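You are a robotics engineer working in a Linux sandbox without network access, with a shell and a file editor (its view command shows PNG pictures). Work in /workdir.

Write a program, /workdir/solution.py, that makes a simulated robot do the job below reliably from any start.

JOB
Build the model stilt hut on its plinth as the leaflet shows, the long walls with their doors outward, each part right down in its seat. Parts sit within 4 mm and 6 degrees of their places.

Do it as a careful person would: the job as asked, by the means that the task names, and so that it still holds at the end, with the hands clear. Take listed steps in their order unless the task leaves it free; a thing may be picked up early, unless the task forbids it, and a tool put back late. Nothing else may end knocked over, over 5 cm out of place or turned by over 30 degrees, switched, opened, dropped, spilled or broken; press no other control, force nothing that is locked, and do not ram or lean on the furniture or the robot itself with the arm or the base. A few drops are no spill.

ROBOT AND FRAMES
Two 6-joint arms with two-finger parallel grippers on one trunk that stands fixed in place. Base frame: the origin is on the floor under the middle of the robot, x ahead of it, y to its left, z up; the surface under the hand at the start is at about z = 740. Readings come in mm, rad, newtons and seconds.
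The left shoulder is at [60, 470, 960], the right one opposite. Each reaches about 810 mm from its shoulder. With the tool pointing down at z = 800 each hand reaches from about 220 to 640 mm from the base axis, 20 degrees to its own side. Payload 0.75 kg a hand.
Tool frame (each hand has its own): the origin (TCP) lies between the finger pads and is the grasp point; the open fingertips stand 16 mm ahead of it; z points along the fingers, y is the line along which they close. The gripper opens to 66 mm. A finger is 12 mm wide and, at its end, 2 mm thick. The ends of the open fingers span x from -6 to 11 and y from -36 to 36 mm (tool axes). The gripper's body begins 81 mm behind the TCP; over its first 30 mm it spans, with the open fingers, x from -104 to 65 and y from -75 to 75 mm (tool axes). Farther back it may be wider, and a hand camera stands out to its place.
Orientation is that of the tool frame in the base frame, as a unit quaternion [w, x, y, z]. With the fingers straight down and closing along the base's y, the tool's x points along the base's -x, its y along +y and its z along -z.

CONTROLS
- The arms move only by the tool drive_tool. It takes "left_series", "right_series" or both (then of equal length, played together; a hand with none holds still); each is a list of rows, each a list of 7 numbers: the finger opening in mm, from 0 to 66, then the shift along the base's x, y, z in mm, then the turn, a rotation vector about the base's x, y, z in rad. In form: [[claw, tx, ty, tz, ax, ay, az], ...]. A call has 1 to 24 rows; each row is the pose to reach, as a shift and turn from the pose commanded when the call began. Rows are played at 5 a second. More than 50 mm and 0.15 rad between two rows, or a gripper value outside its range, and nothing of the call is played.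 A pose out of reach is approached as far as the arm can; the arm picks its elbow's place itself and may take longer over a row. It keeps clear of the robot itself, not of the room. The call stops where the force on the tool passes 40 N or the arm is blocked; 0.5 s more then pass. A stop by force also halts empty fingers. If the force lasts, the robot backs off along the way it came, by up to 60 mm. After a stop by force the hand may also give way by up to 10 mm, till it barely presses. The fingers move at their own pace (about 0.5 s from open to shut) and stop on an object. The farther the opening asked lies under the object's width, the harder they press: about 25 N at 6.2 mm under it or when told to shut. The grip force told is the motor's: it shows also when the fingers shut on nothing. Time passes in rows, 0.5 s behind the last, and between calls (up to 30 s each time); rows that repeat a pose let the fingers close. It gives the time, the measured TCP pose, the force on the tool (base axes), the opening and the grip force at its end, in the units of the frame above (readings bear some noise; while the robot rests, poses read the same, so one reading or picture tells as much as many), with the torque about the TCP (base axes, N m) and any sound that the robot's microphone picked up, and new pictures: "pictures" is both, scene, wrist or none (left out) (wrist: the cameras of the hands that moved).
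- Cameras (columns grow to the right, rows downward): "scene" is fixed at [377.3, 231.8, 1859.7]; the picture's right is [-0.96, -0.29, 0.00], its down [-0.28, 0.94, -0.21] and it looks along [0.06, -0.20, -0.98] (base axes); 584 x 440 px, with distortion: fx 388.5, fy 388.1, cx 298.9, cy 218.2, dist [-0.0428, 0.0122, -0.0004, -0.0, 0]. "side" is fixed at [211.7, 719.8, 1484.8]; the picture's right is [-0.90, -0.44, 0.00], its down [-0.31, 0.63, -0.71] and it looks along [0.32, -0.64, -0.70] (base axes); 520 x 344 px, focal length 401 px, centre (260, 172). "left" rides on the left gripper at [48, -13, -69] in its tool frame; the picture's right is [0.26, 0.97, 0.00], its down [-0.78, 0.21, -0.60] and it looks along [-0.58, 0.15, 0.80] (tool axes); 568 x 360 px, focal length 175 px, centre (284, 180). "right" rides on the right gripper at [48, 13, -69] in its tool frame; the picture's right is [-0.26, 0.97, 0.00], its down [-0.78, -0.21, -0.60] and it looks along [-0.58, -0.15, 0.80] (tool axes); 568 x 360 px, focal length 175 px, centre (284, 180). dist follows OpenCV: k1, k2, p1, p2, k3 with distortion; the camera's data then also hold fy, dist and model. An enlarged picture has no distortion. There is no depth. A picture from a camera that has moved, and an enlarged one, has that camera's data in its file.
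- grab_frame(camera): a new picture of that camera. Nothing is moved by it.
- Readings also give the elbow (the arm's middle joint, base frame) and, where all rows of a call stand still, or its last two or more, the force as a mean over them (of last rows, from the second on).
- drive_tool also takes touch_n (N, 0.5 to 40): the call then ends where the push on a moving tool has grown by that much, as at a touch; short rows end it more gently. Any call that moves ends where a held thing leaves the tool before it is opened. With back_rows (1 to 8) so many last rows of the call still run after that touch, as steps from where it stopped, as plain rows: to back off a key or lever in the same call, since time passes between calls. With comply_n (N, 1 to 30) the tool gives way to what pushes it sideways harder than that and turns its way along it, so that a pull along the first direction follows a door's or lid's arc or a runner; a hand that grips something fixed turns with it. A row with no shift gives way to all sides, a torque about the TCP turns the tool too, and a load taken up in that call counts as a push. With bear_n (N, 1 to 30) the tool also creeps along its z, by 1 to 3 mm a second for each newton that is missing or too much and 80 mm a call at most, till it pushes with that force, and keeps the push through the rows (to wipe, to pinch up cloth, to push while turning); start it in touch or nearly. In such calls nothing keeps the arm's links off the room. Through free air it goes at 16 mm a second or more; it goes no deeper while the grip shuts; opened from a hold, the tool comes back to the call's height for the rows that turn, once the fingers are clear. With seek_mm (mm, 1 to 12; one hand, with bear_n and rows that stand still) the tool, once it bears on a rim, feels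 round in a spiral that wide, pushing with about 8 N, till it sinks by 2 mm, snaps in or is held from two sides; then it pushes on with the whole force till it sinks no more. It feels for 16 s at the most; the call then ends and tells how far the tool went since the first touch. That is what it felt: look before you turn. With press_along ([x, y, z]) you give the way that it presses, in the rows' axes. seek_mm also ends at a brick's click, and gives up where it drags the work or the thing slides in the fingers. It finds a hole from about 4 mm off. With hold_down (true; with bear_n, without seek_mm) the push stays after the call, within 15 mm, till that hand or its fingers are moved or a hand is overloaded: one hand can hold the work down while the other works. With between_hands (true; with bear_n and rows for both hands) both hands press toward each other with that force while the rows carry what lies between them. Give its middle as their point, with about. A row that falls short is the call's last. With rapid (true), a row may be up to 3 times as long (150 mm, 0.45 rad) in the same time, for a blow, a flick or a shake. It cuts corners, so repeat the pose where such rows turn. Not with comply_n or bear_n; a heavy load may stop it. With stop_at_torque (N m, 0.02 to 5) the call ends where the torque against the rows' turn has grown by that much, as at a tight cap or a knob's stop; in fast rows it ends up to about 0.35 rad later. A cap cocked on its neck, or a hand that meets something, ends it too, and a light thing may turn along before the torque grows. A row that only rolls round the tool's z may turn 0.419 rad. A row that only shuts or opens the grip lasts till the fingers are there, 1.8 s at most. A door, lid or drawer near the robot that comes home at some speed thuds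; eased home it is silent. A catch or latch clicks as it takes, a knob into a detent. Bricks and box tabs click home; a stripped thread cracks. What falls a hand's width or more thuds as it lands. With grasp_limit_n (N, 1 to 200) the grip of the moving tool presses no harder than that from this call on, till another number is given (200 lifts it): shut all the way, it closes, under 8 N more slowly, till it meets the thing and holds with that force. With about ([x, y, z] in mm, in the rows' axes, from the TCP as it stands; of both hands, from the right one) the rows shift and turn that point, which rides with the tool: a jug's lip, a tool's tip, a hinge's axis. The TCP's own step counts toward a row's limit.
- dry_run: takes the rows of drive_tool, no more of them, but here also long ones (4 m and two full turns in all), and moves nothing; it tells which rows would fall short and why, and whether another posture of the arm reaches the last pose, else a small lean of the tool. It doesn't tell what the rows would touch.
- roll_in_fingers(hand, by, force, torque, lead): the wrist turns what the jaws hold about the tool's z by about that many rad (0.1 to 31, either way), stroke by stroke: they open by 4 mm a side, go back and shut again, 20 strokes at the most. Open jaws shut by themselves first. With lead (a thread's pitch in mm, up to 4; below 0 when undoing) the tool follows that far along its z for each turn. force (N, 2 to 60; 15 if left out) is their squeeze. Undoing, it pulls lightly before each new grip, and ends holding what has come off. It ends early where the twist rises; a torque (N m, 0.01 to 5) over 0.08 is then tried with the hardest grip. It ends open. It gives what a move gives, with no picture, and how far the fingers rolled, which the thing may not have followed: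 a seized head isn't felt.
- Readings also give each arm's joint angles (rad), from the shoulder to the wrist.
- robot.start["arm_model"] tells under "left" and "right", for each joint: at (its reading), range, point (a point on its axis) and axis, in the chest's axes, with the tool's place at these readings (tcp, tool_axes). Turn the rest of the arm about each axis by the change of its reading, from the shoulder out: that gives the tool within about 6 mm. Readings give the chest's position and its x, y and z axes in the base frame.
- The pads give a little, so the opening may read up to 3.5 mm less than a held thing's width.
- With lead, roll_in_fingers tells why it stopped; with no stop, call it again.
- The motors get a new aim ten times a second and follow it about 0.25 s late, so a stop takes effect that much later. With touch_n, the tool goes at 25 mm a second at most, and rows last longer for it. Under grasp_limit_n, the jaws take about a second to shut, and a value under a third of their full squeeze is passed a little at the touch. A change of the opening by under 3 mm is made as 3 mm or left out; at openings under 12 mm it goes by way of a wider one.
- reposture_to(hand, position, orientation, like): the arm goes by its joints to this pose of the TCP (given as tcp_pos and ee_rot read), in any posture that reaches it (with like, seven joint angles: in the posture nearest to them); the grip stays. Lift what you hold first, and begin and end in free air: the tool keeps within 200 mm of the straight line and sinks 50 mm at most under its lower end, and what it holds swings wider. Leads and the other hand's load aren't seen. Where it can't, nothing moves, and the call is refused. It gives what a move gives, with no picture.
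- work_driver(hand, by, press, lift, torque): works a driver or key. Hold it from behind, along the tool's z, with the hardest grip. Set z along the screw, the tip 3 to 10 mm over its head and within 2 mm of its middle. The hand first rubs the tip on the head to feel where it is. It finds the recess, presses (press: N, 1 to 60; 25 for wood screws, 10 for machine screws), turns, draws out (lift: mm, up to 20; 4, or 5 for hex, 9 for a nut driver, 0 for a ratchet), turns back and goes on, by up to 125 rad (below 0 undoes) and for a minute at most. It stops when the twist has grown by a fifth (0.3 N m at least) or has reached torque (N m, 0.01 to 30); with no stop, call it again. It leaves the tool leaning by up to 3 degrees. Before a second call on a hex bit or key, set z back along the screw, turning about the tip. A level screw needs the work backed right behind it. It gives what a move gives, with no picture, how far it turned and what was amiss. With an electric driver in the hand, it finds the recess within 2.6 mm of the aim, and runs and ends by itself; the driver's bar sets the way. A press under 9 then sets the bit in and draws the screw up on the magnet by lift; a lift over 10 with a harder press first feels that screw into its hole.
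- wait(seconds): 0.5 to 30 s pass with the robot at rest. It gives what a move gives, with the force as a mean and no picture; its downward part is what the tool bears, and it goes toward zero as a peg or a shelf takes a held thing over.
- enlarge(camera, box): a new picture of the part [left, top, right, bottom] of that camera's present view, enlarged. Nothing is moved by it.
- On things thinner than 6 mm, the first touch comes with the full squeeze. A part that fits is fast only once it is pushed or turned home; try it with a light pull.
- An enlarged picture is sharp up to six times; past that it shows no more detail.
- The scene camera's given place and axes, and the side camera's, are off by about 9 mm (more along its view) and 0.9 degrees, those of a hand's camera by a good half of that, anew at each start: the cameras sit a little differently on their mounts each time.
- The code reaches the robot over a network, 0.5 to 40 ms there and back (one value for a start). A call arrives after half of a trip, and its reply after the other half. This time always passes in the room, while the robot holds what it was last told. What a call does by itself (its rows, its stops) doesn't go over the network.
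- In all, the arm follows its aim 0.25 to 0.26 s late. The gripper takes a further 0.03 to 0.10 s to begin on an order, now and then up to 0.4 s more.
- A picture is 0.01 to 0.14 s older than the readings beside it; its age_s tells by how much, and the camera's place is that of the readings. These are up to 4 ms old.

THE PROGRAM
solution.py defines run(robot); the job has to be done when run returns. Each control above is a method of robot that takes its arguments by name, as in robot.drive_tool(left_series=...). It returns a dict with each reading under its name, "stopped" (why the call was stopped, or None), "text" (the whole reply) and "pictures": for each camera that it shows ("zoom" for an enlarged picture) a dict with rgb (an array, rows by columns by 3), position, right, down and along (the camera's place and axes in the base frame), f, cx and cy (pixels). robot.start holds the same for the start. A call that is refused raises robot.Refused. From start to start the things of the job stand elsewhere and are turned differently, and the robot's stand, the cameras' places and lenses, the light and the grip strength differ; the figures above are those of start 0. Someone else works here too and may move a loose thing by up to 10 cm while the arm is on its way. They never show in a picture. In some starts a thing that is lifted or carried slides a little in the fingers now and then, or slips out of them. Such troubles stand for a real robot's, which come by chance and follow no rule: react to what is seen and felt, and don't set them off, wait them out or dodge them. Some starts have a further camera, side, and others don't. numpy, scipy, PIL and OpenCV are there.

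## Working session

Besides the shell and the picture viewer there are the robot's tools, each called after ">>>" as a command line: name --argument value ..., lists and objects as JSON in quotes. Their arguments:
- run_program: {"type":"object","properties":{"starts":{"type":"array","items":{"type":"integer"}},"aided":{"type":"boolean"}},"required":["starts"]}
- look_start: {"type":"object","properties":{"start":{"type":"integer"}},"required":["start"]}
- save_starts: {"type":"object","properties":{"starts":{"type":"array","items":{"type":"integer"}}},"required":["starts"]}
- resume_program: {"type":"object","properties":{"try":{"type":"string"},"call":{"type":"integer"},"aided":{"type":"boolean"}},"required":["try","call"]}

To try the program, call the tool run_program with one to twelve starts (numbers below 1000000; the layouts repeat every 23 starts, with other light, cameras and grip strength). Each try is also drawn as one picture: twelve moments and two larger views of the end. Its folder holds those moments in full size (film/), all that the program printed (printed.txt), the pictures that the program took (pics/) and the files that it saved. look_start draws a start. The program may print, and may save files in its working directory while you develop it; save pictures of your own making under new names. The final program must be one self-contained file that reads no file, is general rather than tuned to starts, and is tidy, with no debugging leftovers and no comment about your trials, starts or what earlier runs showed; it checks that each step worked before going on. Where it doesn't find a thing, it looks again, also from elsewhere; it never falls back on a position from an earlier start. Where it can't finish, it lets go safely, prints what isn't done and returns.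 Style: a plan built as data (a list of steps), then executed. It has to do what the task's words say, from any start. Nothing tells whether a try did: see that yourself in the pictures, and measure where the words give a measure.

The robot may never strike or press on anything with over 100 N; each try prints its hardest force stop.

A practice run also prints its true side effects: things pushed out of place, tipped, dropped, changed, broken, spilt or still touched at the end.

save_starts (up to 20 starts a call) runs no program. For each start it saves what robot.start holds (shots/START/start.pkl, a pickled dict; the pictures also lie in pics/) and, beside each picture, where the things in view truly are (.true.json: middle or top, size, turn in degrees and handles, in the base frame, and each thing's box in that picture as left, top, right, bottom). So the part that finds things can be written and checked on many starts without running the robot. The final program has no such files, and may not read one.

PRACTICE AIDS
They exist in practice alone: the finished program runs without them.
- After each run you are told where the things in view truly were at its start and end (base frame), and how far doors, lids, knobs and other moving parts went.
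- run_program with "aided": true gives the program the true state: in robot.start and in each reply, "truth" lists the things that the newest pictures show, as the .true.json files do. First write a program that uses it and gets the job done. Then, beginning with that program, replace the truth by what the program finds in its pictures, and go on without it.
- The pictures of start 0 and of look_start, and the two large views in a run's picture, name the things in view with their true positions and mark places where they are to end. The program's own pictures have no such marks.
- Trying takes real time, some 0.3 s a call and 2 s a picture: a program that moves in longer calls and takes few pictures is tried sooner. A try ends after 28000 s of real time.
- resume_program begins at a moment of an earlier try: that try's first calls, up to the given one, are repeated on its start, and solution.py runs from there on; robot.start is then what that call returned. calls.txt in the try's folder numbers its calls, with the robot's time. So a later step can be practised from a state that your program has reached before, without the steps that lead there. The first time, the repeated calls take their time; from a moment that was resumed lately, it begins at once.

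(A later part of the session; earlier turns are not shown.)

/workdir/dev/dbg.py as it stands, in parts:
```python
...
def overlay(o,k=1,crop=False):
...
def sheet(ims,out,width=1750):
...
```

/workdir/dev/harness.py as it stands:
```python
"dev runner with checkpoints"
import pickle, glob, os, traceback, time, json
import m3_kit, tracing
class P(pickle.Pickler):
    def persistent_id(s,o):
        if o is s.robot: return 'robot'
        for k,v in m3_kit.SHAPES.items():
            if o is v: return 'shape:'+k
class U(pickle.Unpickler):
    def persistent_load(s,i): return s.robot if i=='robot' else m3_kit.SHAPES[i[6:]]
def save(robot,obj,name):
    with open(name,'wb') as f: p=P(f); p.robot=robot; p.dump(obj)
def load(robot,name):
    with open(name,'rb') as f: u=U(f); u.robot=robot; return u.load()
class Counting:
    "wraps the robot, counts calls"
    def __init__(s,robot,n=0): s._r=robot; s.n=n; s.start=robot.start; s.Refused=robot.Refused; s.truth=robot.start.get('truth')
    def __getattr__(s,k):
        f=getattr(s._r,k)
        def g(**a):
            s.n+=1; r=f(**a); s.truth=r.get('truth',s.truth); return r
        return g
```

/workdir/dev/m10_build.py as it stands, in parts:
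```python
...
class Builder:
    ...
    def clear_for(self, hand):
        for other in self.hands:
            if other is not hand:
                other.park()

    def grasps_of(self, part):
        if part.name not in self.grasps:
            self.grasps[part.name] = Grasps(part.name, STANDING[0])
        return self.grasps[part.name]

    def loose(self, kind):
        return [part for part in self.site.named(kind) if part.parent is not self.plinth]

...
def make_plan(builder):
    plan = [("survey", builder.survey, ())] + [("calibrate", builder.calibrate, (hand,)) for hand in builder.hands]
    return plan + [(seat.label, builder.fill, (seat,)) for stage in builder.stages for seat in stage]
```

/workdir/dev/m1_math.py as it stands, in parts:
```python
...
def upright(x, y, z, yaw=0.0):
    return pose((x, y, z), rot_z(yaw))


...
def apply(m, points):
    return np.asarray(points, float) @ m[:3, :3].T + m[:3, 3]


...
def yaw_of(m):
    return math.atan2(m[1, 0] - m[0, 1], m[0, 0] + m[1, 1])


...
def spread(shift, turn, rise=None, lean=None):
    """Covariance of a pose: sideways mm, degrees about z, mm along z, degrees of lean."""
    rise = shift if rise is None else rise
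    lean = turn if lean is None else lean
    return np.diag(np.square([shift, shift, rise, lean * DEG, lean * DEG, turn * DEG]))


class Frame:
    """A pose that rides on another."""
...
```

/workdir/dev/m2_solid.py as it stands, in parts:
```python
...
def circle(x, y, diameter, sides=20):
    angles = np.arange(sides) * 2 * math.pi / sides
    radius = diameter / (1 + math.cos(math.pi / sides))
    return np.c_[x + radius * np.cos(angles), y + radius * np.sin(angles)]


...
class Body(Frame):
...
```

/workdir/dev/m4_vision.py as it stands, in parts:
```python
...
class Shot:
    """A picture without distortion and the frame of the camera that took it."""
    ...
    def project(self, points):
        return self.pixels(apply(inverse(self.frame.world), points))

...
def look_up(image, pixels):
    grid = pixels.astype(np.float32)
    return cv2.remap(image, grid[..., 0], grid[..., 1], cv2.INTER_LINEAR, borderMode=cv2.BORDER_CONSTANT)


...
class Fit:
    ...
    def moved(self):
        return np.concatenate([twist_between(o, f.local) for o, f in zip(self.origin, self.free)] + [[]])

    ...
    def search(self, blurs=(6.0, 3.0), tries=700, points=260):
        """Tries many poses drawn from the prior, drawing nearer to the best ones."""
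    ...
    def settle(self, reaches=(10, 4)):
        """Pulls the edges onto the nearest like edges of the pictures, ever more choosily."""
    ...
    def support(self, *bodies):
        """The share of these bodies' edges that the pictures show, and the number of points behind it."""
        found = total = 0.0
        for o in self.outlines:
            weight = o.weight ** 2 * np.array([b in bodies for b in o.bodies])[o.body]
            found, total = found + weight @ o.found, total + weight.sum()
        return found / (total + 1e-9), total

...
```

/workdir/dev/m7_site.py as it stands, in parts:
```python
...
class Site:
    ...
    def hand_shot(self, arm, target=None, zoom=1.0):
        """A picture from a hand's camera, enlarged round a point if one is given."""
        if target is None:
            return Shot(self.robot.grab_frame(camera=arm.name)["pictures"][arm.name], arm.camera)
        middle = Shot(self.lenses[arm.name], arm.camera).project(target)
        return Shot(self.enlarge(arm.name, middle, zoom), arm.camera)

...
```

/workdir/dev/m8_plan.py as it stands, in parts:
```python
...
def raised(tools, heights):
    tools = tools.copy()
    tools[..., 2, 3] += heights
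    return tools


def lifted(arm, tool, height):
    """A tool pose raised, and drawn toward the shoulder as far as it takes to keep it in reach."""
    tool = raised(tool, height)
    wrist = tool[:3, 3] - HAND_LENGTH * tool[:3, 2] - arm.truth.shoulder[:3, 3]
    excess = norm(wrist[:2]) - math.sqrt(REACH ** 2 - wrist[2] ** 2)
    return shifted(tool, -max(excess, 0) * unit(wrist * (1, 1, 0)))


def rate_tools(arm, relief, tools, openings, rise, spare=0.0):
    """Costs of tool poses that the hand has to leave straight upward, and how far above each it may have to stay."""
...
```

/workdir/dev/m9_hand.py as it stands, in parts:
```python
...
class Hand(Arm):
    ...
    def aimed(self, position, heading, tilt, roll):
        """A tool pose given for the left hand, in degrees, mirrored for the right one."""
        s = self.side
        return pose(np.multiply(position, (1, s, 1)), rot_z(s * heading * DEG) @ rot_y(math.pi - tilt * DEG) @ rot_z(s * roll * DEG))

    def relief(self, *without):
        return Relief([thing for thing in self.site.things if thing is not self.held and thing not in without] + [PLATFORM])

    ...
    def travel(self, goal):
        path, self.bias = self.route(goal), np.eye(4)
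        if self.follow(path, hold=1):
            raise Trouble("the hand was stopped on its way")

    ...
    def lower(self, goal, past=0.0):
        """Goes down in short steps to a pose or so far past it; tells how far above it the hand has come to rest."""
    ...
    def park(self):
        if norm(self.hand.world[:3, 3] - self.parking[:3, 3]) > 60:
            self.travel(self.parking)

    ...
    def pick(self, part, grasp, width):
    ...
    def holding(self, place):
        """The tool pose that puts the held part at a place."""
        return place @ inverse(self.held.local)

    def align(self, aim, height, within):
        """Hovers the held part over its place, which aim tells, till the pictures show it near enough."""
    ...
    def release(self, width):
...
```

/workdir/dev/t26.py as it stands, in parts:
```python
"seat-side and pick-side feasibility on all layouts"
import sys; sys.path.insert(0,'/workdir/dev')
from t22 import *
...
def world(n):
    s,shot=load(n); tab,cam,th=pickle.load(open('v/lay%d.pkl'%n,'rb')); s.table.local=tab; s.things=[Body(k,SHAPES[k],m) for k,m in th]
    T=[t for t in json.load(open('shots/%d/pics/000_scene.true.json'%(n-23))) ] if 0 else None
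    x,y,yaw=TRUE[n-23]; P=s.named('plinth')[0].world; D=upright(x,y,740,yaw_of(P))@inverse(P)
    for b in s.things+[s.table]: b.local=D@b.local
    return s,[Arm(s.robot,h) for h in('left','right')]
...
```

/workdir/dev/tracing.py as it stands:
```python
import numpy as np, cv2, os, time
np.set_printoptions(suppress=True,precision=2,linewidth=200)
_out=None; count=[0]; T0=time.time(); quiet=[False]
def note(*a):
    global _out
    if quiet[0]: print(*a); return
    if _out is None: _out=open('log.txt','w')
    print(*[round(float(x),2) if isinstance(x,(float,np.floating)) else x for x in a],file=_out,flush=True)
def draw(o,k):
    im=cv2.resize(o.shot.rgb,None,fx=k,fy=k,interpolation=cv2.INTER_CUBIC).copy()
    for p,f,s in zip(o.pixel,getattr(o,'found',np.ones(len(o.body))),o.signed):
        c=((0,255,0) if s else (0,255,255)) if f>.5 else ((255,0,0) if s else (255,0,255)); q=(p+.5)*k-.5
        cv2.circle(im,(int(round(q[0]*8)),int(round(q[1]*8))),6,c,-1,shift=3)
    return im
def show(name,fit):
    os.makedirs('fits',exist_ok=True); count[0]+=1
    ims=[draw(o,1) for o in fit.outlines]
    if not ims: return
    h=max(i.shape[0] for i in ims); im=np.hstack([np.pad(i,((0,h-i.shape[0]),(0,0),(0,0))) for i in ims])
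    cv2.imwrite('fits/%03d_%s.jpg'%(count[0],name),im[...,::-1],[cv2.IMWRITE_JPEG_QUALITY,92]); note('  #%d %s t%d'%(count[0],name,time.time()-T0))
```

View /workdir/v/a.png

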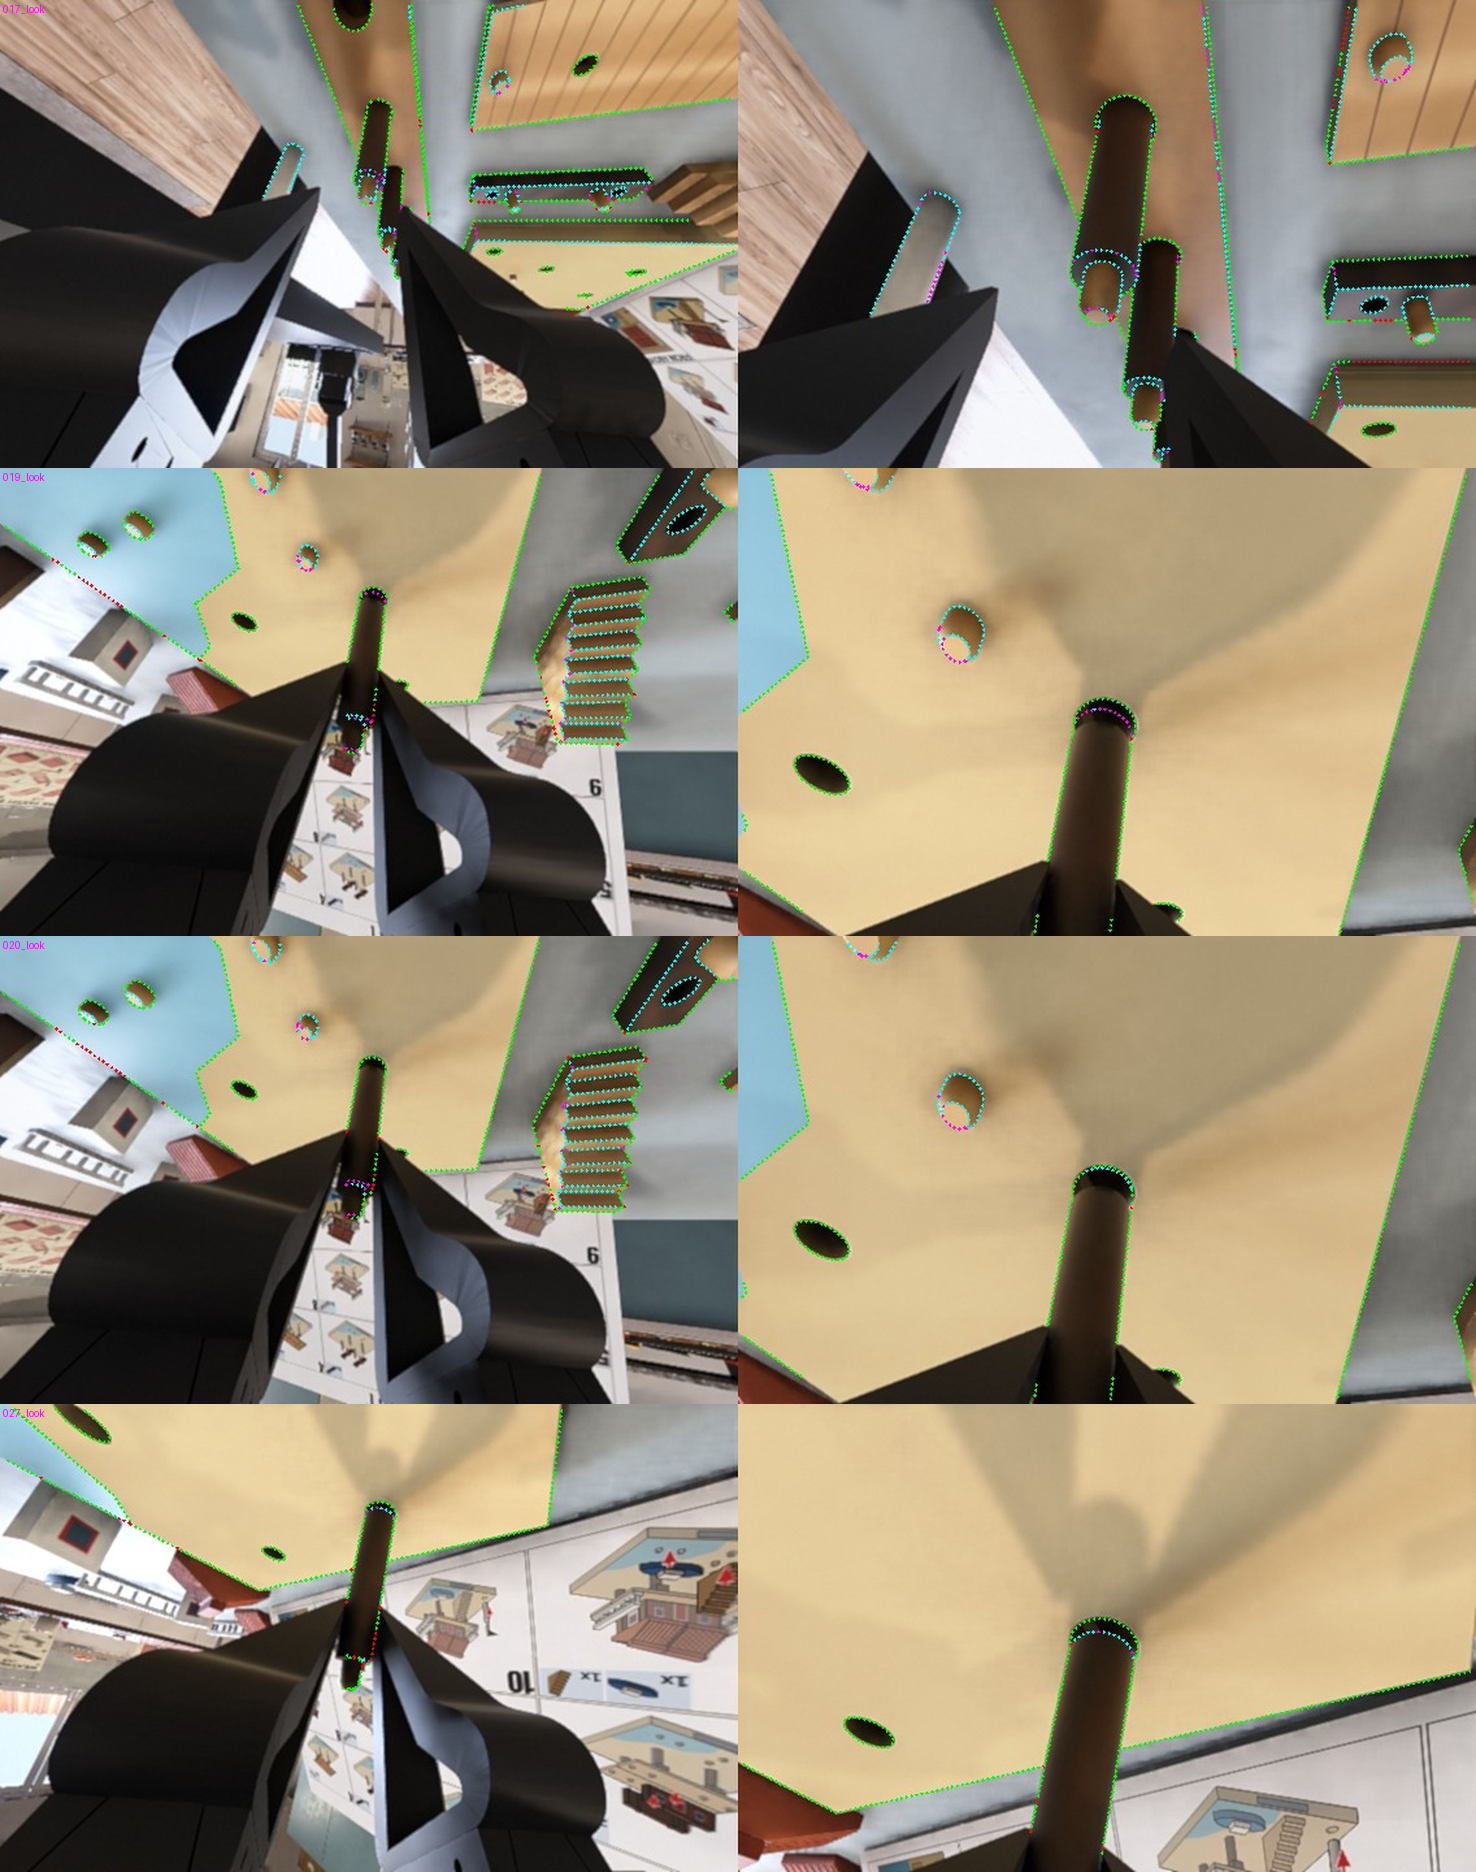

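```bash
cd /workdir && cat > solution.py <<'EOF'
import sys; sys.path.insert(0,'/workdir/dev')
from m10_build import *
import harness, traceback, pickle
def run(robot):
    robot=harness.Counting(robot)
    b=Builder(robot); plan=make_plan(b)
    for i,(name,action,args) in enumerate(plan[:3]): action(*args)
    out=[]
    for kind in ('stilt','stairs','flag','beam','deck','end','roof','boat','wall','railing'):
      try:
        best=(np.inf,)
        for hand in b.hands:
            for part in b.loose(kind):
                g=b.grasps_of(part); tilt=np.arccos(-g.tools[:,2,2])
                c=rate_tools(hand,hand.relief(part),part.world@g.tools,np.minimum(g.widths+9,66),30)[0]+g.costs+3*tilt
                if c.min()<best[0]: best=(c.min(),hand,part,g.tools[c.argmin()],g.widths[c.argmin()])
        c,hand,part,grasp,width=best; other=b.hands[1-b.hands.index(hand)]
        note('==',kind,hand.name,c,grasp[:3,3]); b.clear_for(hand)
        was=(part.parent,part.world)
        hand.pick(part,grasp,width); place=part.world@np.eye(4); place=raised(place,was[1][2,3]-place[2,3]); place=upright(*place[:3,3],yaw_of(place))
        hand.travel(hand.aimed((380,90,1020),-90,80,0))
        other.opening=66
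        for pos,head,tilt in(((380,60,990),-90,95),((440,40,1000),-125,85)):
            other.travel(other.aimed(pos,head,tilt,0))
            p=apply(part.world,(0,0,3)); z={'stilt':6,'flag':6,'end':5,'deck':1.6}.get(kind,2.6)
            sh=b.site.hand_shot(other,p,z); out.append((kind,sh.rgb,sh.f,sh.centre,sh.frame.world,part.world)); pickle.dump(out,open('under.pkl','wb'))
            other.travel(other.aimed((350,150,1020),-90,90,0))
        other.park()
        part.was=part.local; part.feet=np.zeros((1,3))
        hand.travel(lifted(hand,hand.holding(place),30)); hand.align(lambda:place,18 if kind=='stilt' else 6,0.8 if kind=='stilt' else 2)
        note('rests',hand.lower(hand.holding(place),2)); hand.release(width); part.local=place
      except Exception: note(traceback.format_exc()); break
EOF
```

```text
(no output)
```

>>> run_program --starts '[0]'

```text
start 0: the program ran to its end; ended at 634 s after 425 calls; force stops 0; side effects: none; picture: runs/020_start0/film.png
truly, at the start (base frame, mm): hut plinth middle [528.0, 5.0, 755.0], turned -97.0 degrees; dark stilt middle [375.0, 269.0, 782.0], turned -91.0 degrees; dark stilt middle [375.0, 223.0, 782.0], turned -91.0 degrees; dark stilt middle [374.0, 177.0, 782.0], turned -91.0 degrees; dark stilt middle [373.0, 131.0, 782.0], turned -91.0 degrees; dark beam middle [488.0, 177.0, 754.0], turned -97.0 degrees; deck board middle [517.0, 262.0, 747.0], turned -4.0 degrees; long wall middle [375.0, -175.0, 768.0], turned 78.0 degrees; white end wall middle [498.0, -164.0, 764.0], turned -135.0 degrees; roof half middle [602.0, -194.0, 762.0], turned -87.0 degrees; white railing middle [689.0, -417.0, 756.0], turned 160.0 degrees; dark beam middle [360.0, -13.0, 754.0],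 turned 170.0 degrees; deck board middle [592.0, 412.0, 747.0], turned 15.0 degrees; long wall middle [428.0, -211.0, 768.0], turned -101.0 degrees; white end wall middle [607.0, -291.0, 764.0], turned 130.0 degrees; roof half middle [708.0, -296.0, 762.0], turned 72.0 degrees
truly, at the end (base frame, mm): hut plinth middle [528.0, 5.0, 755.0], turned -97.0 degrees; dark stilt middle [375.0, 269.0, 782.0], turned -91.0 degrees; dark stilt middle [374.0, 223.0, 782.0], turned -91.0 degrees; dark stilt middle [373.0, 177.0, 783.0], turned -92.0 degrees; dark stilt middle [372.0, 131.0, 782.0], turned -91.0 degrees; dark beam middle [488.0, 176.0, 754.0], turned -96.0 degrees; deck board middle [517.0, 264.0, 747.0], turned -3.0 degrees; long wall middle [372.0, -176.0, 768.0], turned 78.0 degrees; white end wall middle [498.0, -165.0, 764.0], turned -135.0 degrees; roof half middle [601.0, -193.0, 762.0], turned -87.0 degrees; white railing middle [689.0, -417.0, 756.0], turned 160.0 degrees; dark beam middle [360.0, -13.0, 754.0], turned 170.0 degrees; deck board middle [592.0, 412.0, 747.0], turned 15.0 degrees; long wall middle [428.0, -211.0, 768.0], turned -101.0 degrees; white end wall middle [607.0, -291.0, 764.0], turned 130.0 degrees; roof half middle [708.0, -296.0, 762.0], turned 72.0 degrees
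```

```bash
cd /workdir; sed -n '/== stilt/,$p' runs/020_start0/log.txt | grep -E "==|gripped|align|rests|Error|Trouble|look " | cut -c1-150 | grep -v "  #" | head -100; python3 - <<'EOF'
import sys; sys.path.insert(0,'dev')
from m7_site import *
import pickle, dbg
out=pickle.load(open('runs/020_start0/under.pkl','rb'))
dbg.sheet([o[1] for o in out],'v/a.png',2300)
EOF
```

```text
== stilt left 0.71 [ 1.   -1.73 58.  ]
  look stilt [ 0.92 94.24] all [   0.81 1098.04] bias [ 0.55  0.15  0.78 -0.04 -0.07 -0.08] sd [0.45 0.49 0.64 0.44 0.41 0.69]
  look stilt [  0.91 107.48] all [   0.81 1080.4 ] bias [ 0.56  0.12  0.5   0.01 -0.06 -0.06] sd [0.45 0.47 0.61 0.42 0.4  0.7 ]
  gripped 12.6 13.9 [ 0.69 -0.    0.34  0.    0.   -0.  ]
  look stilt [ 0.47 96.12] all [   0.72 1003.16] bias [ 0.07  0.15  0.45  0.02 -0.12  0.01] sd [0.39 0.59 1.73 0.66 0.68 3.75]
  align [ 2.9  -2.23 32.68  0.31  2.19  0.45] in hand [ 0.52  0.23  0.26  2.75 -1.06  0.2 ]
  look stilt [  0.49 100.84] all [  0.77 968.28] bias [ 0.2   0.13  0.42 -0.01 -0.01 -0.12] sd [0.3  0.35 0.62 0.4  0.41 0.99]
  align [-0.7  -0.58 17.23 -0.86  0.44  0.07] in hand [ 0.53  0.65  0.47  3.09 -0.38  0.2 ]
  look stilt [  0.49 100.48] all [  0.78 995.6 ] bias [ 0.16 -0.16  0.38 -0.06 -0.08 -0.17] sd [0.29 0.35 0.61 0.39 0.39 0.99]
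  align [ 0.03 -0.21 18.01  0.3   0.11  0.38] in hand [ 0.53  0.66  0.57  3.18 -0.56  0.18]
rests 0.09
== stairs left 1.79 [ 0.   -5.71 22.78]
  look stairs [  0.86 313.16] all [  0.8  948.28] bias [ 0.65 -0.67 -0.22  0.26 -0.21  0.22] sd [0.67 0.67 0.05 0.05 0.05 0.33]
  look stairs [  0.88 319.4 ] all [  0.82 901.88] bias [ 0.94 -0.43 -0.39  0.46 -0.48  0.28] sd [0.62 0.62 0.05 0.05 0.05 0.31]
  gripped 29.4 30.0 [ 0.46 -0.    0.11  0.    0.    0.  ]
  look stairs [  0.85 360.88] all [  0.81 892.32] bias [ 0.18 -0.4   0.54  0.19 -0.24  0.1 ] sd [0.33 0.16 0.12 0.27 0.54 0.59]
  align [-4.66 -1.09 25.4  -0.83  2.38 -0.46] in hand [ 0.29 -0.74 -0.36 -1.61 -0.72 -0.22]
  look stairs [  0.81 372.64] all [  0.8 857.8] bias [-0.01 -0.66  0.35  0.14 -0.28  0.01] sd [0.24 0.15 0.1  0.26 0.38 0.43]
  align [-1.46 -0.06  5.91 -0.04  0.4   0.23] in hand [ 0.57 -1.06 -0.03 -1.56 -1.04 -0.15]
rests 0.25
== flag left 0.52 [-1.93  0.52 52.  ]
  look flag [  0.87 102.72] all [  0.91 549.12] bias [ 0.24 -0.5  -0.17  0.02  0.08  0.11] sd [0.93 0.92 0.05 0.05 0.05 0.71]
  look flag [  0.86 123.88] all [  0.88 590.88] bias [ 0.31 -0.57 -0.01 -0.03 -0.01  0.1 ] sd [0.8  0.79 0.05 0.05 0.05 0.57]
  gripped 12.6 13.8 [-0.09 -0.    0.09 -0.    0.    0.  ]
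  look flag [ 0.7  93.44] all [  0.83 175.56] bias [ 0.11 -0.07  0.13  0.01  0.03  0.01] sd [0.37 0.21 0.4  0.22 0.73 3.74]
  align [-0.81  0.41 27.67 -0.01 -0.26  0.42] in hand [-0.11  0.23 -1.57  0.02  0.61  0.22]
  look flag [ 0.72 90.6 ] all [  0.82 146.16] bias [ 0.12 -0.01  0.12  0.01  0.03 -0.  ] sd [0.33 0.2  0.32 0.2  0.51 0.99]
  align [-0.02  1.18  5.74  0.31 -0.41 -0.22] in hand [ 0.07 -0.04 -1.27 -0.28  1.06  0.22]
rests 0.92
== beam left 0.64 [ 0.  -2.  17.2]
  look beam [  0.95 345.52] all [   0.8  1011.48] bias [-0.07 -0.02  0.06  0.29 -0.13 -0.  ] sd [0.66 0.65 0.05 0.05 0.05 0.22]
  look beam [  0.94 486.32] all [   0.83 1087.72] bias [ 0.    0.18 -0.3   0.42  0.12  0.12] sd [0.61 0.61 0.05 0.05 0.05 0.21]
  gripped 16.8 17.9 [ 0.7   0.    1.17 -0.   -0.    0.  ]
  look beam [  0.9  454.28] all [  0.81 993.8 ] bias [-0.34 -0.4   0.96 -0.08 -0.04  0.06] sd [0.08 0.13 0.24 0.29 0.25 0.1 ]
  align [-3.92  1.66 27.16  0.92 -0.48 -0.02] in hand [ 0.18  2.92 -0.87 -0.78 -0.71 -0.14]
  look beam [  0.86 384.48] all [  0.8 905. ] bias [-0.    0.86  0.36 -0.03  0.13  0.15] sd [0.11 0.11 0.17 0.19 0.33 0.09]
  align [-0.44  0.91  7.87 -0.27  0.16  0.3 ] in hand [ 0.09  2.88 -0.77 -0.87 -0.29 -0.11]
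rests -0.73
== deck left 1.11 [-2.   0.  17.2]
  look deck [  0.95 399.44] all [  0.91 685.64] bias [ 0.18  0.44 -0.33  0.24  0.18 -0.08] sd [0.93 0.74 0.05 0.05 0.05 0.27]
  look deck [  0.94 404.48] all [  0.91 581.4 ] bias [ 0.2   0.42 -0.21  0.29  0.2  -0.09] sd [0.8  0.69 0.05 0.05 0.05 0.27]
  gripped 54.9 56.3 [ 0.91  0.    1.01 -0.    0.   -0.  ]
  look deck [  0.92 425.48] all [  0.91 661.68] bias [-0.02 -0.12 -0.5   0.04  0.2  -0.16] sd [0.12 0.05 0.14 0.65 0.17 0.08]
  align [-2.82  2.39 27.72  0.67  0.62  0.34] in hand [-0.35 -0.11 -0.41 -0.26  0.54  0.1 ]
  look deck [  0.94 405.84] all [  0.91 572.88] bias [ 0.06  0.05 -0.17  0.11  0.22 -0.11] sd [0.15 0.05 0.14 0.61 0.17 0.08]
  align [-1.22  0.24  5.29  0.15  0.36 -0.32] in hand [-0.31 -0.1  -0.19 -0.44  0.52 -0.02]
rests -0.05
== end right 0.48 [ 0.  2. 41.]
  look end [  0.9 105.2] all [  0.85 842.6 ] bias [ 0.15  0.28 -0.5   0.12  0.05 -0.1 ] sd [0.66 0.67 0.05 0.05 0.05 0.45]
  look end [  0.9  113.52] all [  0.85 844.36] bias [-0.    0.29 -0.44  0.14  0.06 -0.14] sd [0.61 0.62 0.05 0.05 0.05 0.4 ]
  gripped 12.9 13.9 [ 0.89 -0.    0.21  0.    0.01 -0.  ]
  look end [  0.9 103.6] all [  0.9  726.96] bias [ 0.21 -0.37 -0.17 -0.02  0.04  0.08] sd [0.2  0.23 0.68 0.31 0.36 0.62]
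  align [-1.62 -1.59 29.   -0.36  0.16  0.04] in hand [-0.08 -0.43  0.37 -0.53  0.04  0.27]
  look end [  0.91 100.84] all [  0.93 604.08] bias [ 0.19 -0.33 -0.01 -0.12  0.13  0.03] sd [0.18 0.2  0.49 0.27 0.3  0.5 ]
  align [-0.38 -0.76  3.89  0.18  0.35 -0.45] in hand [-0.05 -0.45  0.56 -0.47 -0.1   0.03]
rests -0.03
== roof right 1.41 [ 0.    6.71 22.18]
  look roof [  0.95 375.04] all [  0.92 757.56] bias [0.33 0.18 0.17 0.17 0.2  0.1 ] sd [0.67 0.66 0.05 0.05 0.05 0.24]
  look roof [  0.94 390.72] all [  0.91 717.04] bias [0.37 0.19 0.08 0.14 0.21 0.03] sd [0.63 0.61 0.05 0.05 0.05 0.24]
  gripped 55.5 55.7 [-0.04  0.    0.76 -0.    0.   -0.  ]
  look roof [  0.95 416.72] all [  0.92 584.28] bias [ 0.36 -0.01 -0.15  0.04  0.03  0.05] sd [0.13 0.06 0.13 0.25 0.22 0.18]
  align [-2.23 -0.87 29.61 -0.93  0.32 -0.9 ] in hand [-0.33 -0.46 -0.03 -0.26  0.85 -0.66]
  look roof [  0.95 435.04] all [  0.94 515.04] bias [ 0.28  0.17  0.43  0.05 -0.05  0.02] sd [0.13 0.09 0.09 0.2  0.2  0.2 ]
  align [-0.83 -0.21  4.69  0.3  -0.08 -0.1 ] in hand [-0.1  -0.41  0.18 -0.64  0.42 -0.38]
rests 0.17
== boat right 0.52 [ 2.   0.  17.2]
  look boat [  0.94 403.52] all [  0.93 454.32] bias [ 0.4   0.2  -1.03 -0.17 -0.06 -0.02] sd [1.03 1.06 0.05 0.05 0.05 0.32]
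  look boat [  0.91 418.96] all [  0.91 478.4 ] bias [ 0.51  0.36 -1.05 -0.18 -0.12 -0.06] sd [0.87 0.87 0.05 0.05 0.05 0.31]
  gripped 25.2 26.0 [ 0.46 -0.    0.29 -0.   -0.    0.  ]
  look boat [  0.88 359.  ] all [  0.88 366.52] bias [-0.1  -0.05 -0.25  0.02 -0.05  0.  ] sd [0.12 0.13 0.18 0.37 0.5  0.24]
  align [ 0.7   0.18 29.66 -0.54  0.94 -0.5 ] in hand [-1.41  0.04 -1.12  0.56  1.19 -0.21]
  look boat [  0.83 340.64] all [  0.84 353.56] bias [-0.07 -0.08 -0.21  0.01 -0.05  0.01] sd [0.13 0.13 0.18 0.36 0.45 0.26]
  align [-2.15  0.46  4.4   0.23 -0.28  0.42] in hand [-1.17 -0.16 -1.32  0.19  0.8  -0.13]
  look boat [  0.84 342.76] all [  0.84 353.52] bias [-0.1  -0.05 -0.32  0.02 -0.07  0.01] sd [0.13 0.13 0.18 0.35 0.45 0.26]
  align [-1.17 -0.24  6.22 -0.05  0.04  0.05] in hand [-1.2  -0.16 -1.31  0.19  0.88 -0.2 ]
rests -0.95
== wall right 0.36 [ 2.   0.  41.8]
  look wall [  0.85 418.44] all [   0.91 1382.08] bias [-0.2   0.68  0.05  0.06 -0.05  0.03] sd [0.71 0.71 0.05 0.05 0.05 0.24]
  look wall [  0.85 387.4 ] all [   0.92 1296.96] bias [-0.19  0.78  0.02  0.    0.02  0.04] sd [0.65 0.65 0.05 0.05 0.05 0.24]
  gripped 12.9 14.1 [-0.61  0.   -0.54 -0.    0.   -0.  ]
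  look wall [  0.93 361.56] all [   0.94 1205.32] bias [-0.06  0.21  0.05 -0.07  0.01  0.  ] sd [0.19 0.12 0.27 0.13 0.23 0.16]
  align [ 1.09  3.83 30.06  0.36 -0.36 -0.37] in hand [-0.21 -0.14 -0.49  0.01  0.39 -0.05]
  look wall [  0.88 335.72] all [   0.92 1000.64] bias [-0.01 -0.01  0.26 -0.13  0.12  0.02] sd [0.19 0.12 0.26 0.14 0.23 0.17]
  align [-0.49 -0.69  6.19 -0.05  0.21 -0.04] in hand [-0.29 -0.14 -0.6   0.04  0.46 -0.1 ]
rests -1.12
== railing right 1.42 [ 0.  -2.  41.3]
  look railing [  0.87 152.68] all [  0.84 374.32] bias [ 0.43 -0.18 -0.29 -0.07  0.01  0.05] sd [0.81 0.88 0.05 0.05 0.05 0.28]
  look railing [  0.88 160.16] all [  0.86 292.  ] bias [ 0.45 -0.12  0.14 -0.11 -0.09  0.01] sd [0.73 0.76 0.05 0.05 0.05 0.28]
  gripped 10.8 11.7 [ 0.14  0.    0.25 -0.    0.   -0.  ]
  look railing [  0.76 145.88] all [  0.83 384.8 ] bias [ 0.46 -0.1  -0.3  -0.1   0.05 -0.04] sd [0.18 0.4  0.72 1.02 0.29 0.32]
  align [-0.24  1.19 28.13  1.13 -0.95  0.01] in hand [-0.09 -0.13 -1.7  -0.52 -1.03 -0.03]
  look railing [  0.84 136.2 ] all [  0.86 299.32] bias [ 0.42 -0.43  0.02 -0.48  0.12 -0.06] sd [0.15 0.28 0.48 0.68 0.28 0.27]
  align [-0.19  0.33  5.86  0.31  0.21 -0.24] in hand [-0.08 -0.09 -1.56 -0.32 -0.95 -0.09]
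rests -1.39
```

View /workdir/v/a.png

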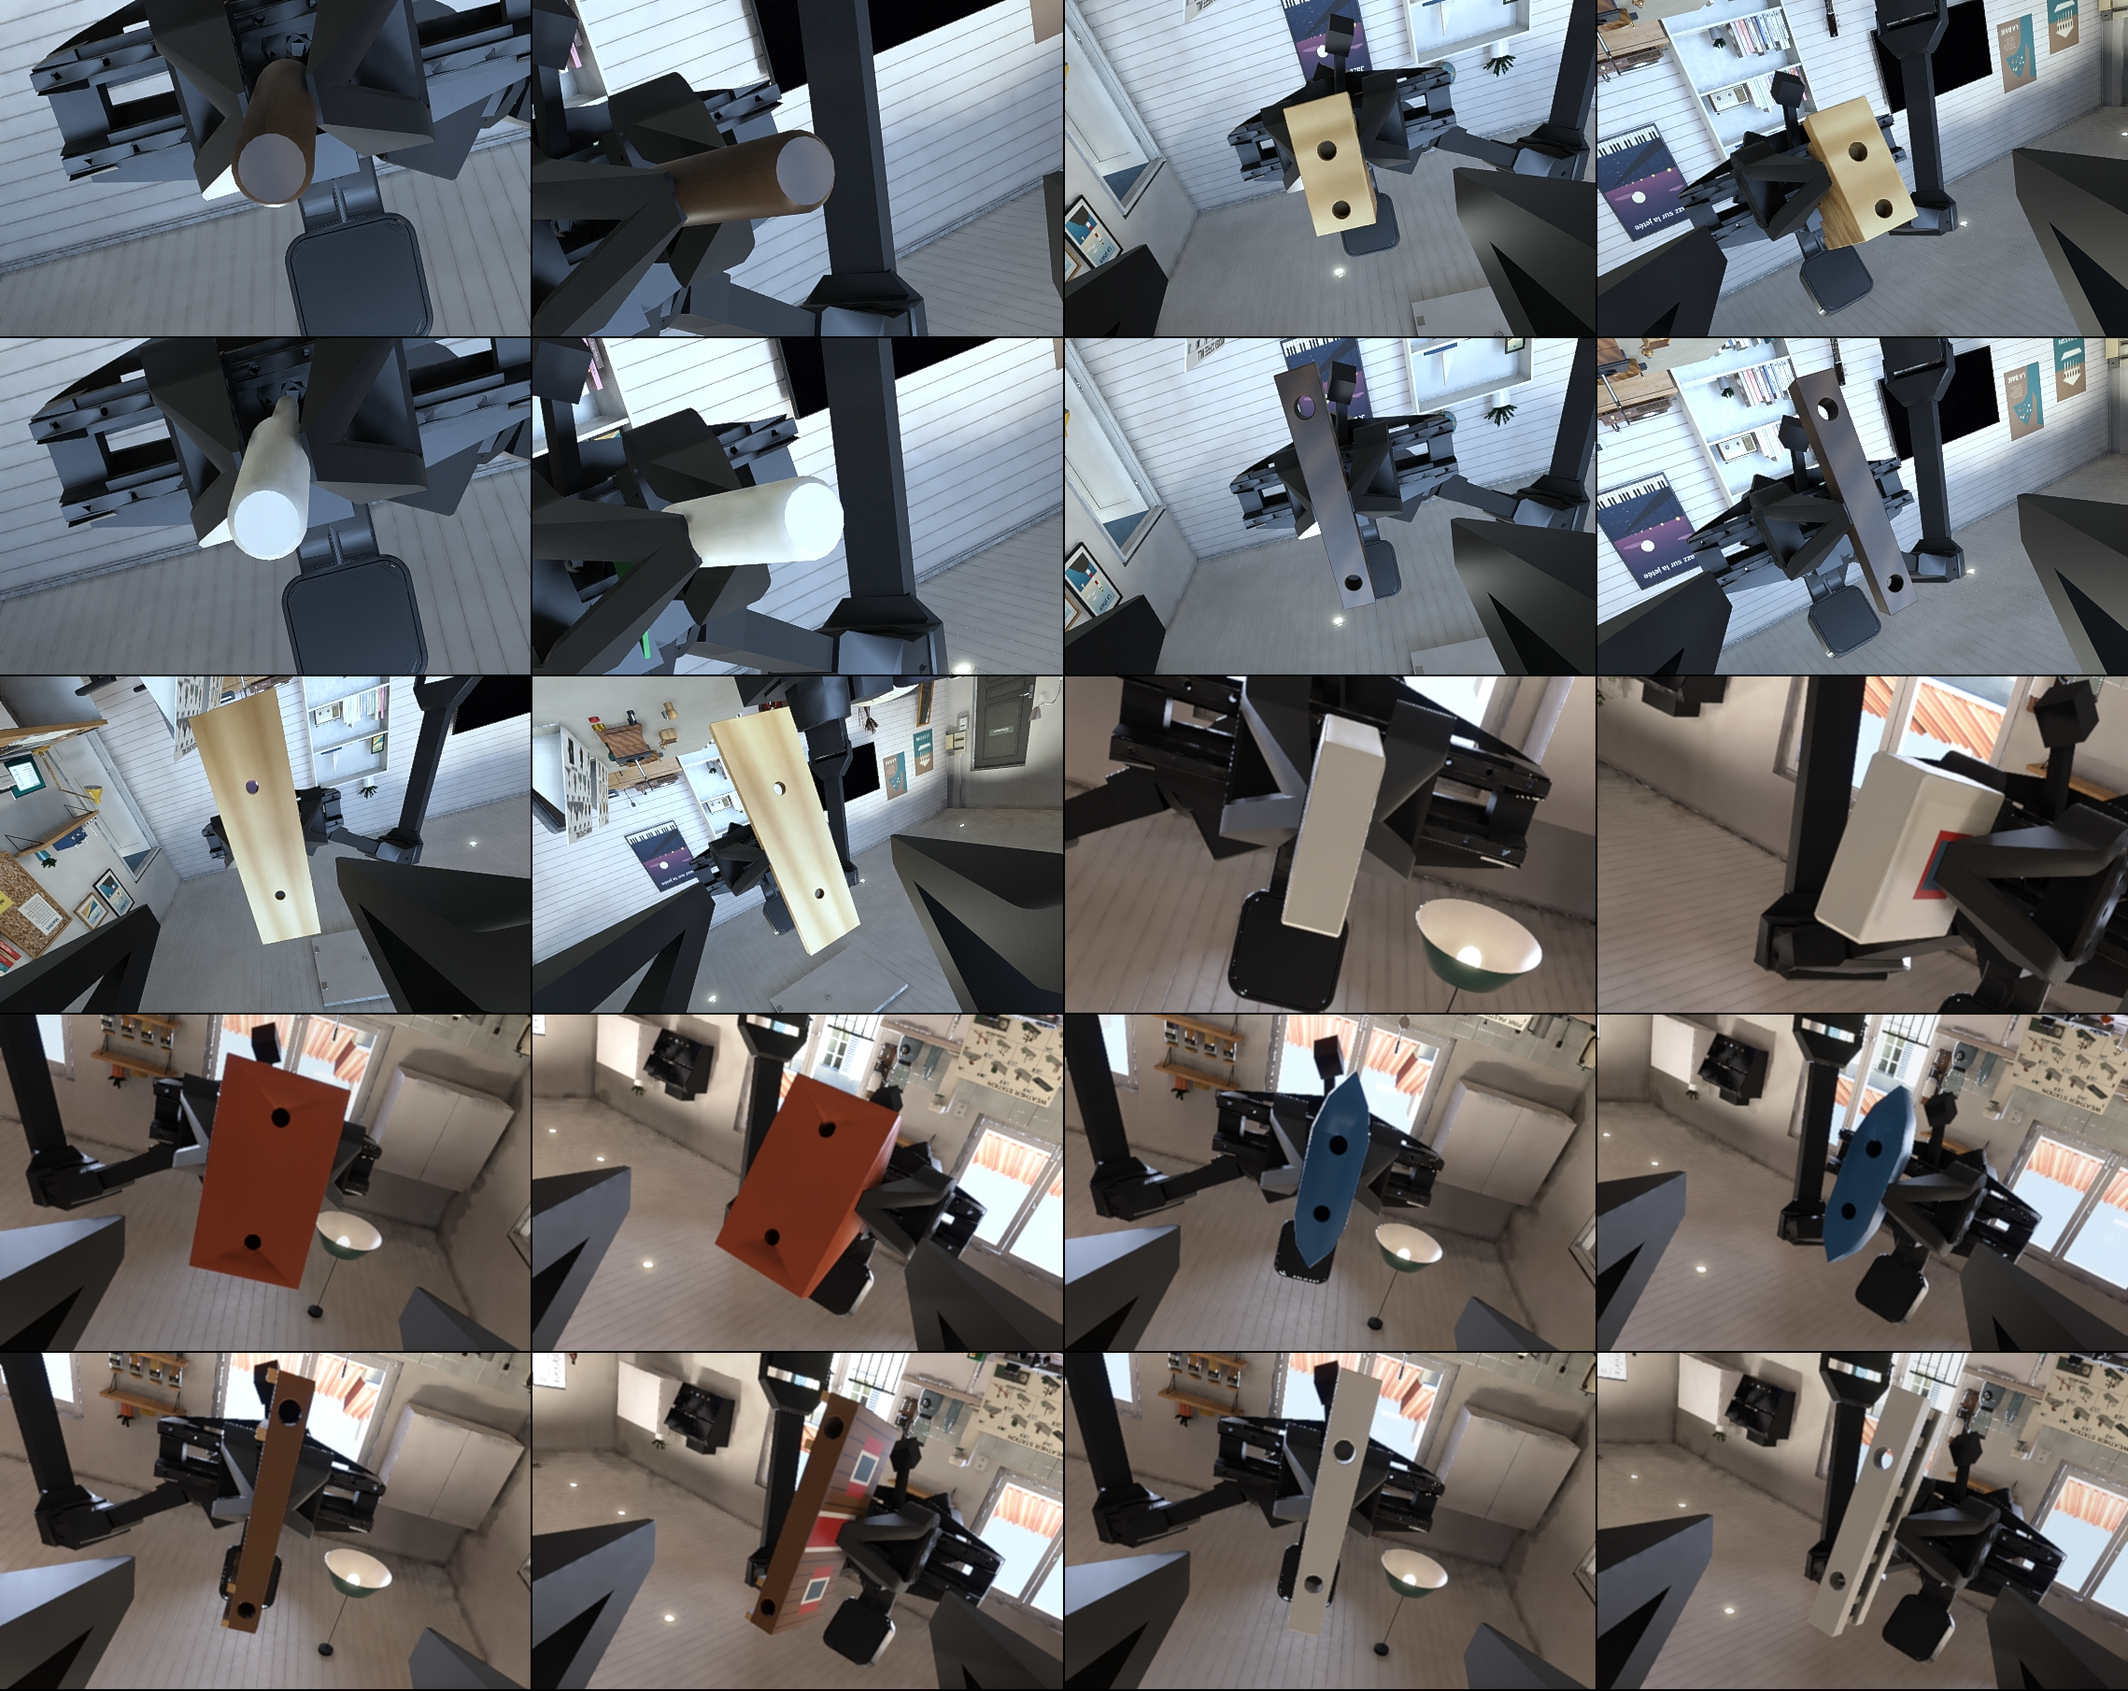

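```bash
cd /workdir && cat > dev/t27.py <<'EOF'
import sys; sys.path.insert(0,'dev')
from m7_site import *
import pickle, dbg
out=pickle.load(open('runs/020_start0/under.pkl','rb')); ims=[]
for kind,rgb,f,c,cam,W in out:
    sh=Shot(dict(rgb=rgb,f=f,cx=c[0]+.5,cy=c[1]+.5),Frame(cam)); b=Body(kind,SHAPES[kind],W)
    fit=Fit([(sh,[b])],{b:spread(1.5,1.5)},[],3).search((4.,2.)).settle((6,3,3))
    print(kind,np.round(fit.support(b)[0],2),(fit.moved()*[1,1,1,57,57,57]).round(2))
    k=8; lo,hi=b.shape.low[:2]-4,b.shape.high[:2]+4
    if kind=='flag': lo,hi=np.array([-11,-11.]),np.array([11,11.])
    if kind in('stilt','flag'): k=20
    xs,ys=np.meshgrid(np.arange(lo[0],hi[0],1/k),np.arange(lo[1],hi[1],1/k))
    P=sh.project(apply(b.world,np.stack([xs,ys,0*xs],-1))); im=look_up(rgb,P)
    if kind in('stairs','roof','boat','wall','deck','beam','railing'):
        g=im.astype(np.float32).sum(2); med=np.median(g[4*k:-4*k,4*k:-4*k])
        cs=cv2.HoughCircles(cv2.GaussianBlur(im[...,0] if kind!='boat' else im[...,2],(0,0),3),cv2.HOUGH_GRADIENT,1,20*k,param1=20,param2=12,minRadius=int(3.9*k),maxRadius=int(4.9*k))
        if cs is not None: print('   ',[(round(x/k+lo[0],2),round(y/k+lo[1],2),round(2*r/k,2)) for x,y,r in cs[0][:2].astype(float).tolist()])
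    if kind in('stilt','flag'):
        for d in(11.2,13.9): cv2.circle(im,(int(-lo[0]*k),int(-lo[1]*k)),int(d/2*k),(255,0,0),1)
    if kind in ('stilt','flag','stairs','end'): ims+= [im,dbg.overlay(fit.outlines[0],2,True)]
dbg.sheet(ims,'v/a.png',2000)
EOF
python3 dev/t27.py
```

```text
stilt 0.79 [-1.14  0.23  1.51  0.22  0.03  0.14]
stilt 0.71 [ 0.57  0.39  1.44  0.15 -0.69  0.1 ]
stairs 0.98 [ 0.56 -0.23  1.06  0.24 -0.84  1.02]
    [(np.float64(0.06), np.float64(20.11), 8.75), (np.float64(-0.06), np.float64(-7.89), 8.73)]
stairs 0.85 [-0.1   0.02  1.48  0.71  0.06  0.89]
    [(np.float64(-0.06), np.float64(-7.89), 8.73), (np.float64(0.06), np.float64(19.99), 8.93)]
flag 0.86 [-1.17 -0.27 -1.69  0.11 -0.13  0.03]
flag 0.53 [-2.05 -1.85 -1.84 -0.47  0.27 -2.39]
beam 0.89 [-0.55  2.62  0.83 -0.7   2.13  0.49]
    [(np.float64(-0.51), np.float64(-42.54), 9.05), (np.float64(-0.14), np.float64(41.84), 9.6)]
beam 0.89 [-0.78  2.33  1.02 -0.88  0.41  0.16]
    [(np.float64(-0.01), np.float64(41.96), 9.15), (np.float64(-0.01), np.float64(-42.54), 9.05)]
deck 0.98 [-0.37  1.29  0.59  0.08 -0.04  0.24]
    [(np.float64(-42.14), np.float64(0.04), 8.6), (np.float64(41.86), np.float64(0.04), 8.8)]
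deck 0.9 [-0.65  1.4   0.93  0.35  0.17  0.29]
    [(np.float64(42.11), np.float64(0.04), 8.75), (np.float64(-42.26), np.float64(-0.21), 8.65)]
end 0.81 [-0.53 -0.92 -0.4  -0.47  0.15 -0.16]
end 0.68 [ 1.79 -0.53  0.3  -0.23  0.4   0.78]
roof 0.94 [ 0.29  0.3   1.31 -0.31  0.05 -0.22]
    [(np.float64(0.21), np.float64(28.74), 8.1), (np.float64(-0.04), np.float64(-28.64), 7.88)]
roof 0.88 [-0.71  0.24  1.65  0.54  0.14 -0.49]
    [(np.float64(0.09), np.float64(28.49), 7.95), (np.float64(0.21), np.float64(-28.64), 7.9)]
boat 0.89 [-1.26  0.97  0.08  0.25  0.38  0.08]
    [(np.float64(-16.46), np.float64(0.31), 8.25), (np.float64(15.79), np.float64(0.19), 8.23)]
boat 0.82 [-0.91  0.73  0.98 -0.42  0.15 -0.07]
    [(np.float64(15.91), np.float64(0.31), 8.15), (np.float64(-15.96), np.float64(0.44), 7.97)]
wall 0.9 [ 0.35  0.59  0.34 -0.33 -0.59 -0.04]
    [(np.float64(-41.84), np.float64(-0.2), 8.45), (np.float64(41.91), np.float64(0.05), 8.12)]
wall 0.84 [ 1.07 -0.82  1.71 -0.24 -0.24  0.09]
    [(np.float64(-42.09), np.float64(0.17), 8.45), (np.float64(42.16), np.float64(0.05), 8.45)]
railing 0.92 [ 1.61  0.23 -0.72 -1.28 -0.18 -0.26]
    [(np.float64(-0.31), np.float64(-29.06), 8.75), (np.float64(-0.19), np.float64(29.06), 9.32)]
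railing 0.89 [ 0.52 -0.75  0.01 -0.1  -0.55 -0.04]
    [(np.float64(-0.06), np.float64(-28.31), 8.52), (np.float64(-4.06), np.float64(28.94), 9.02)]
```

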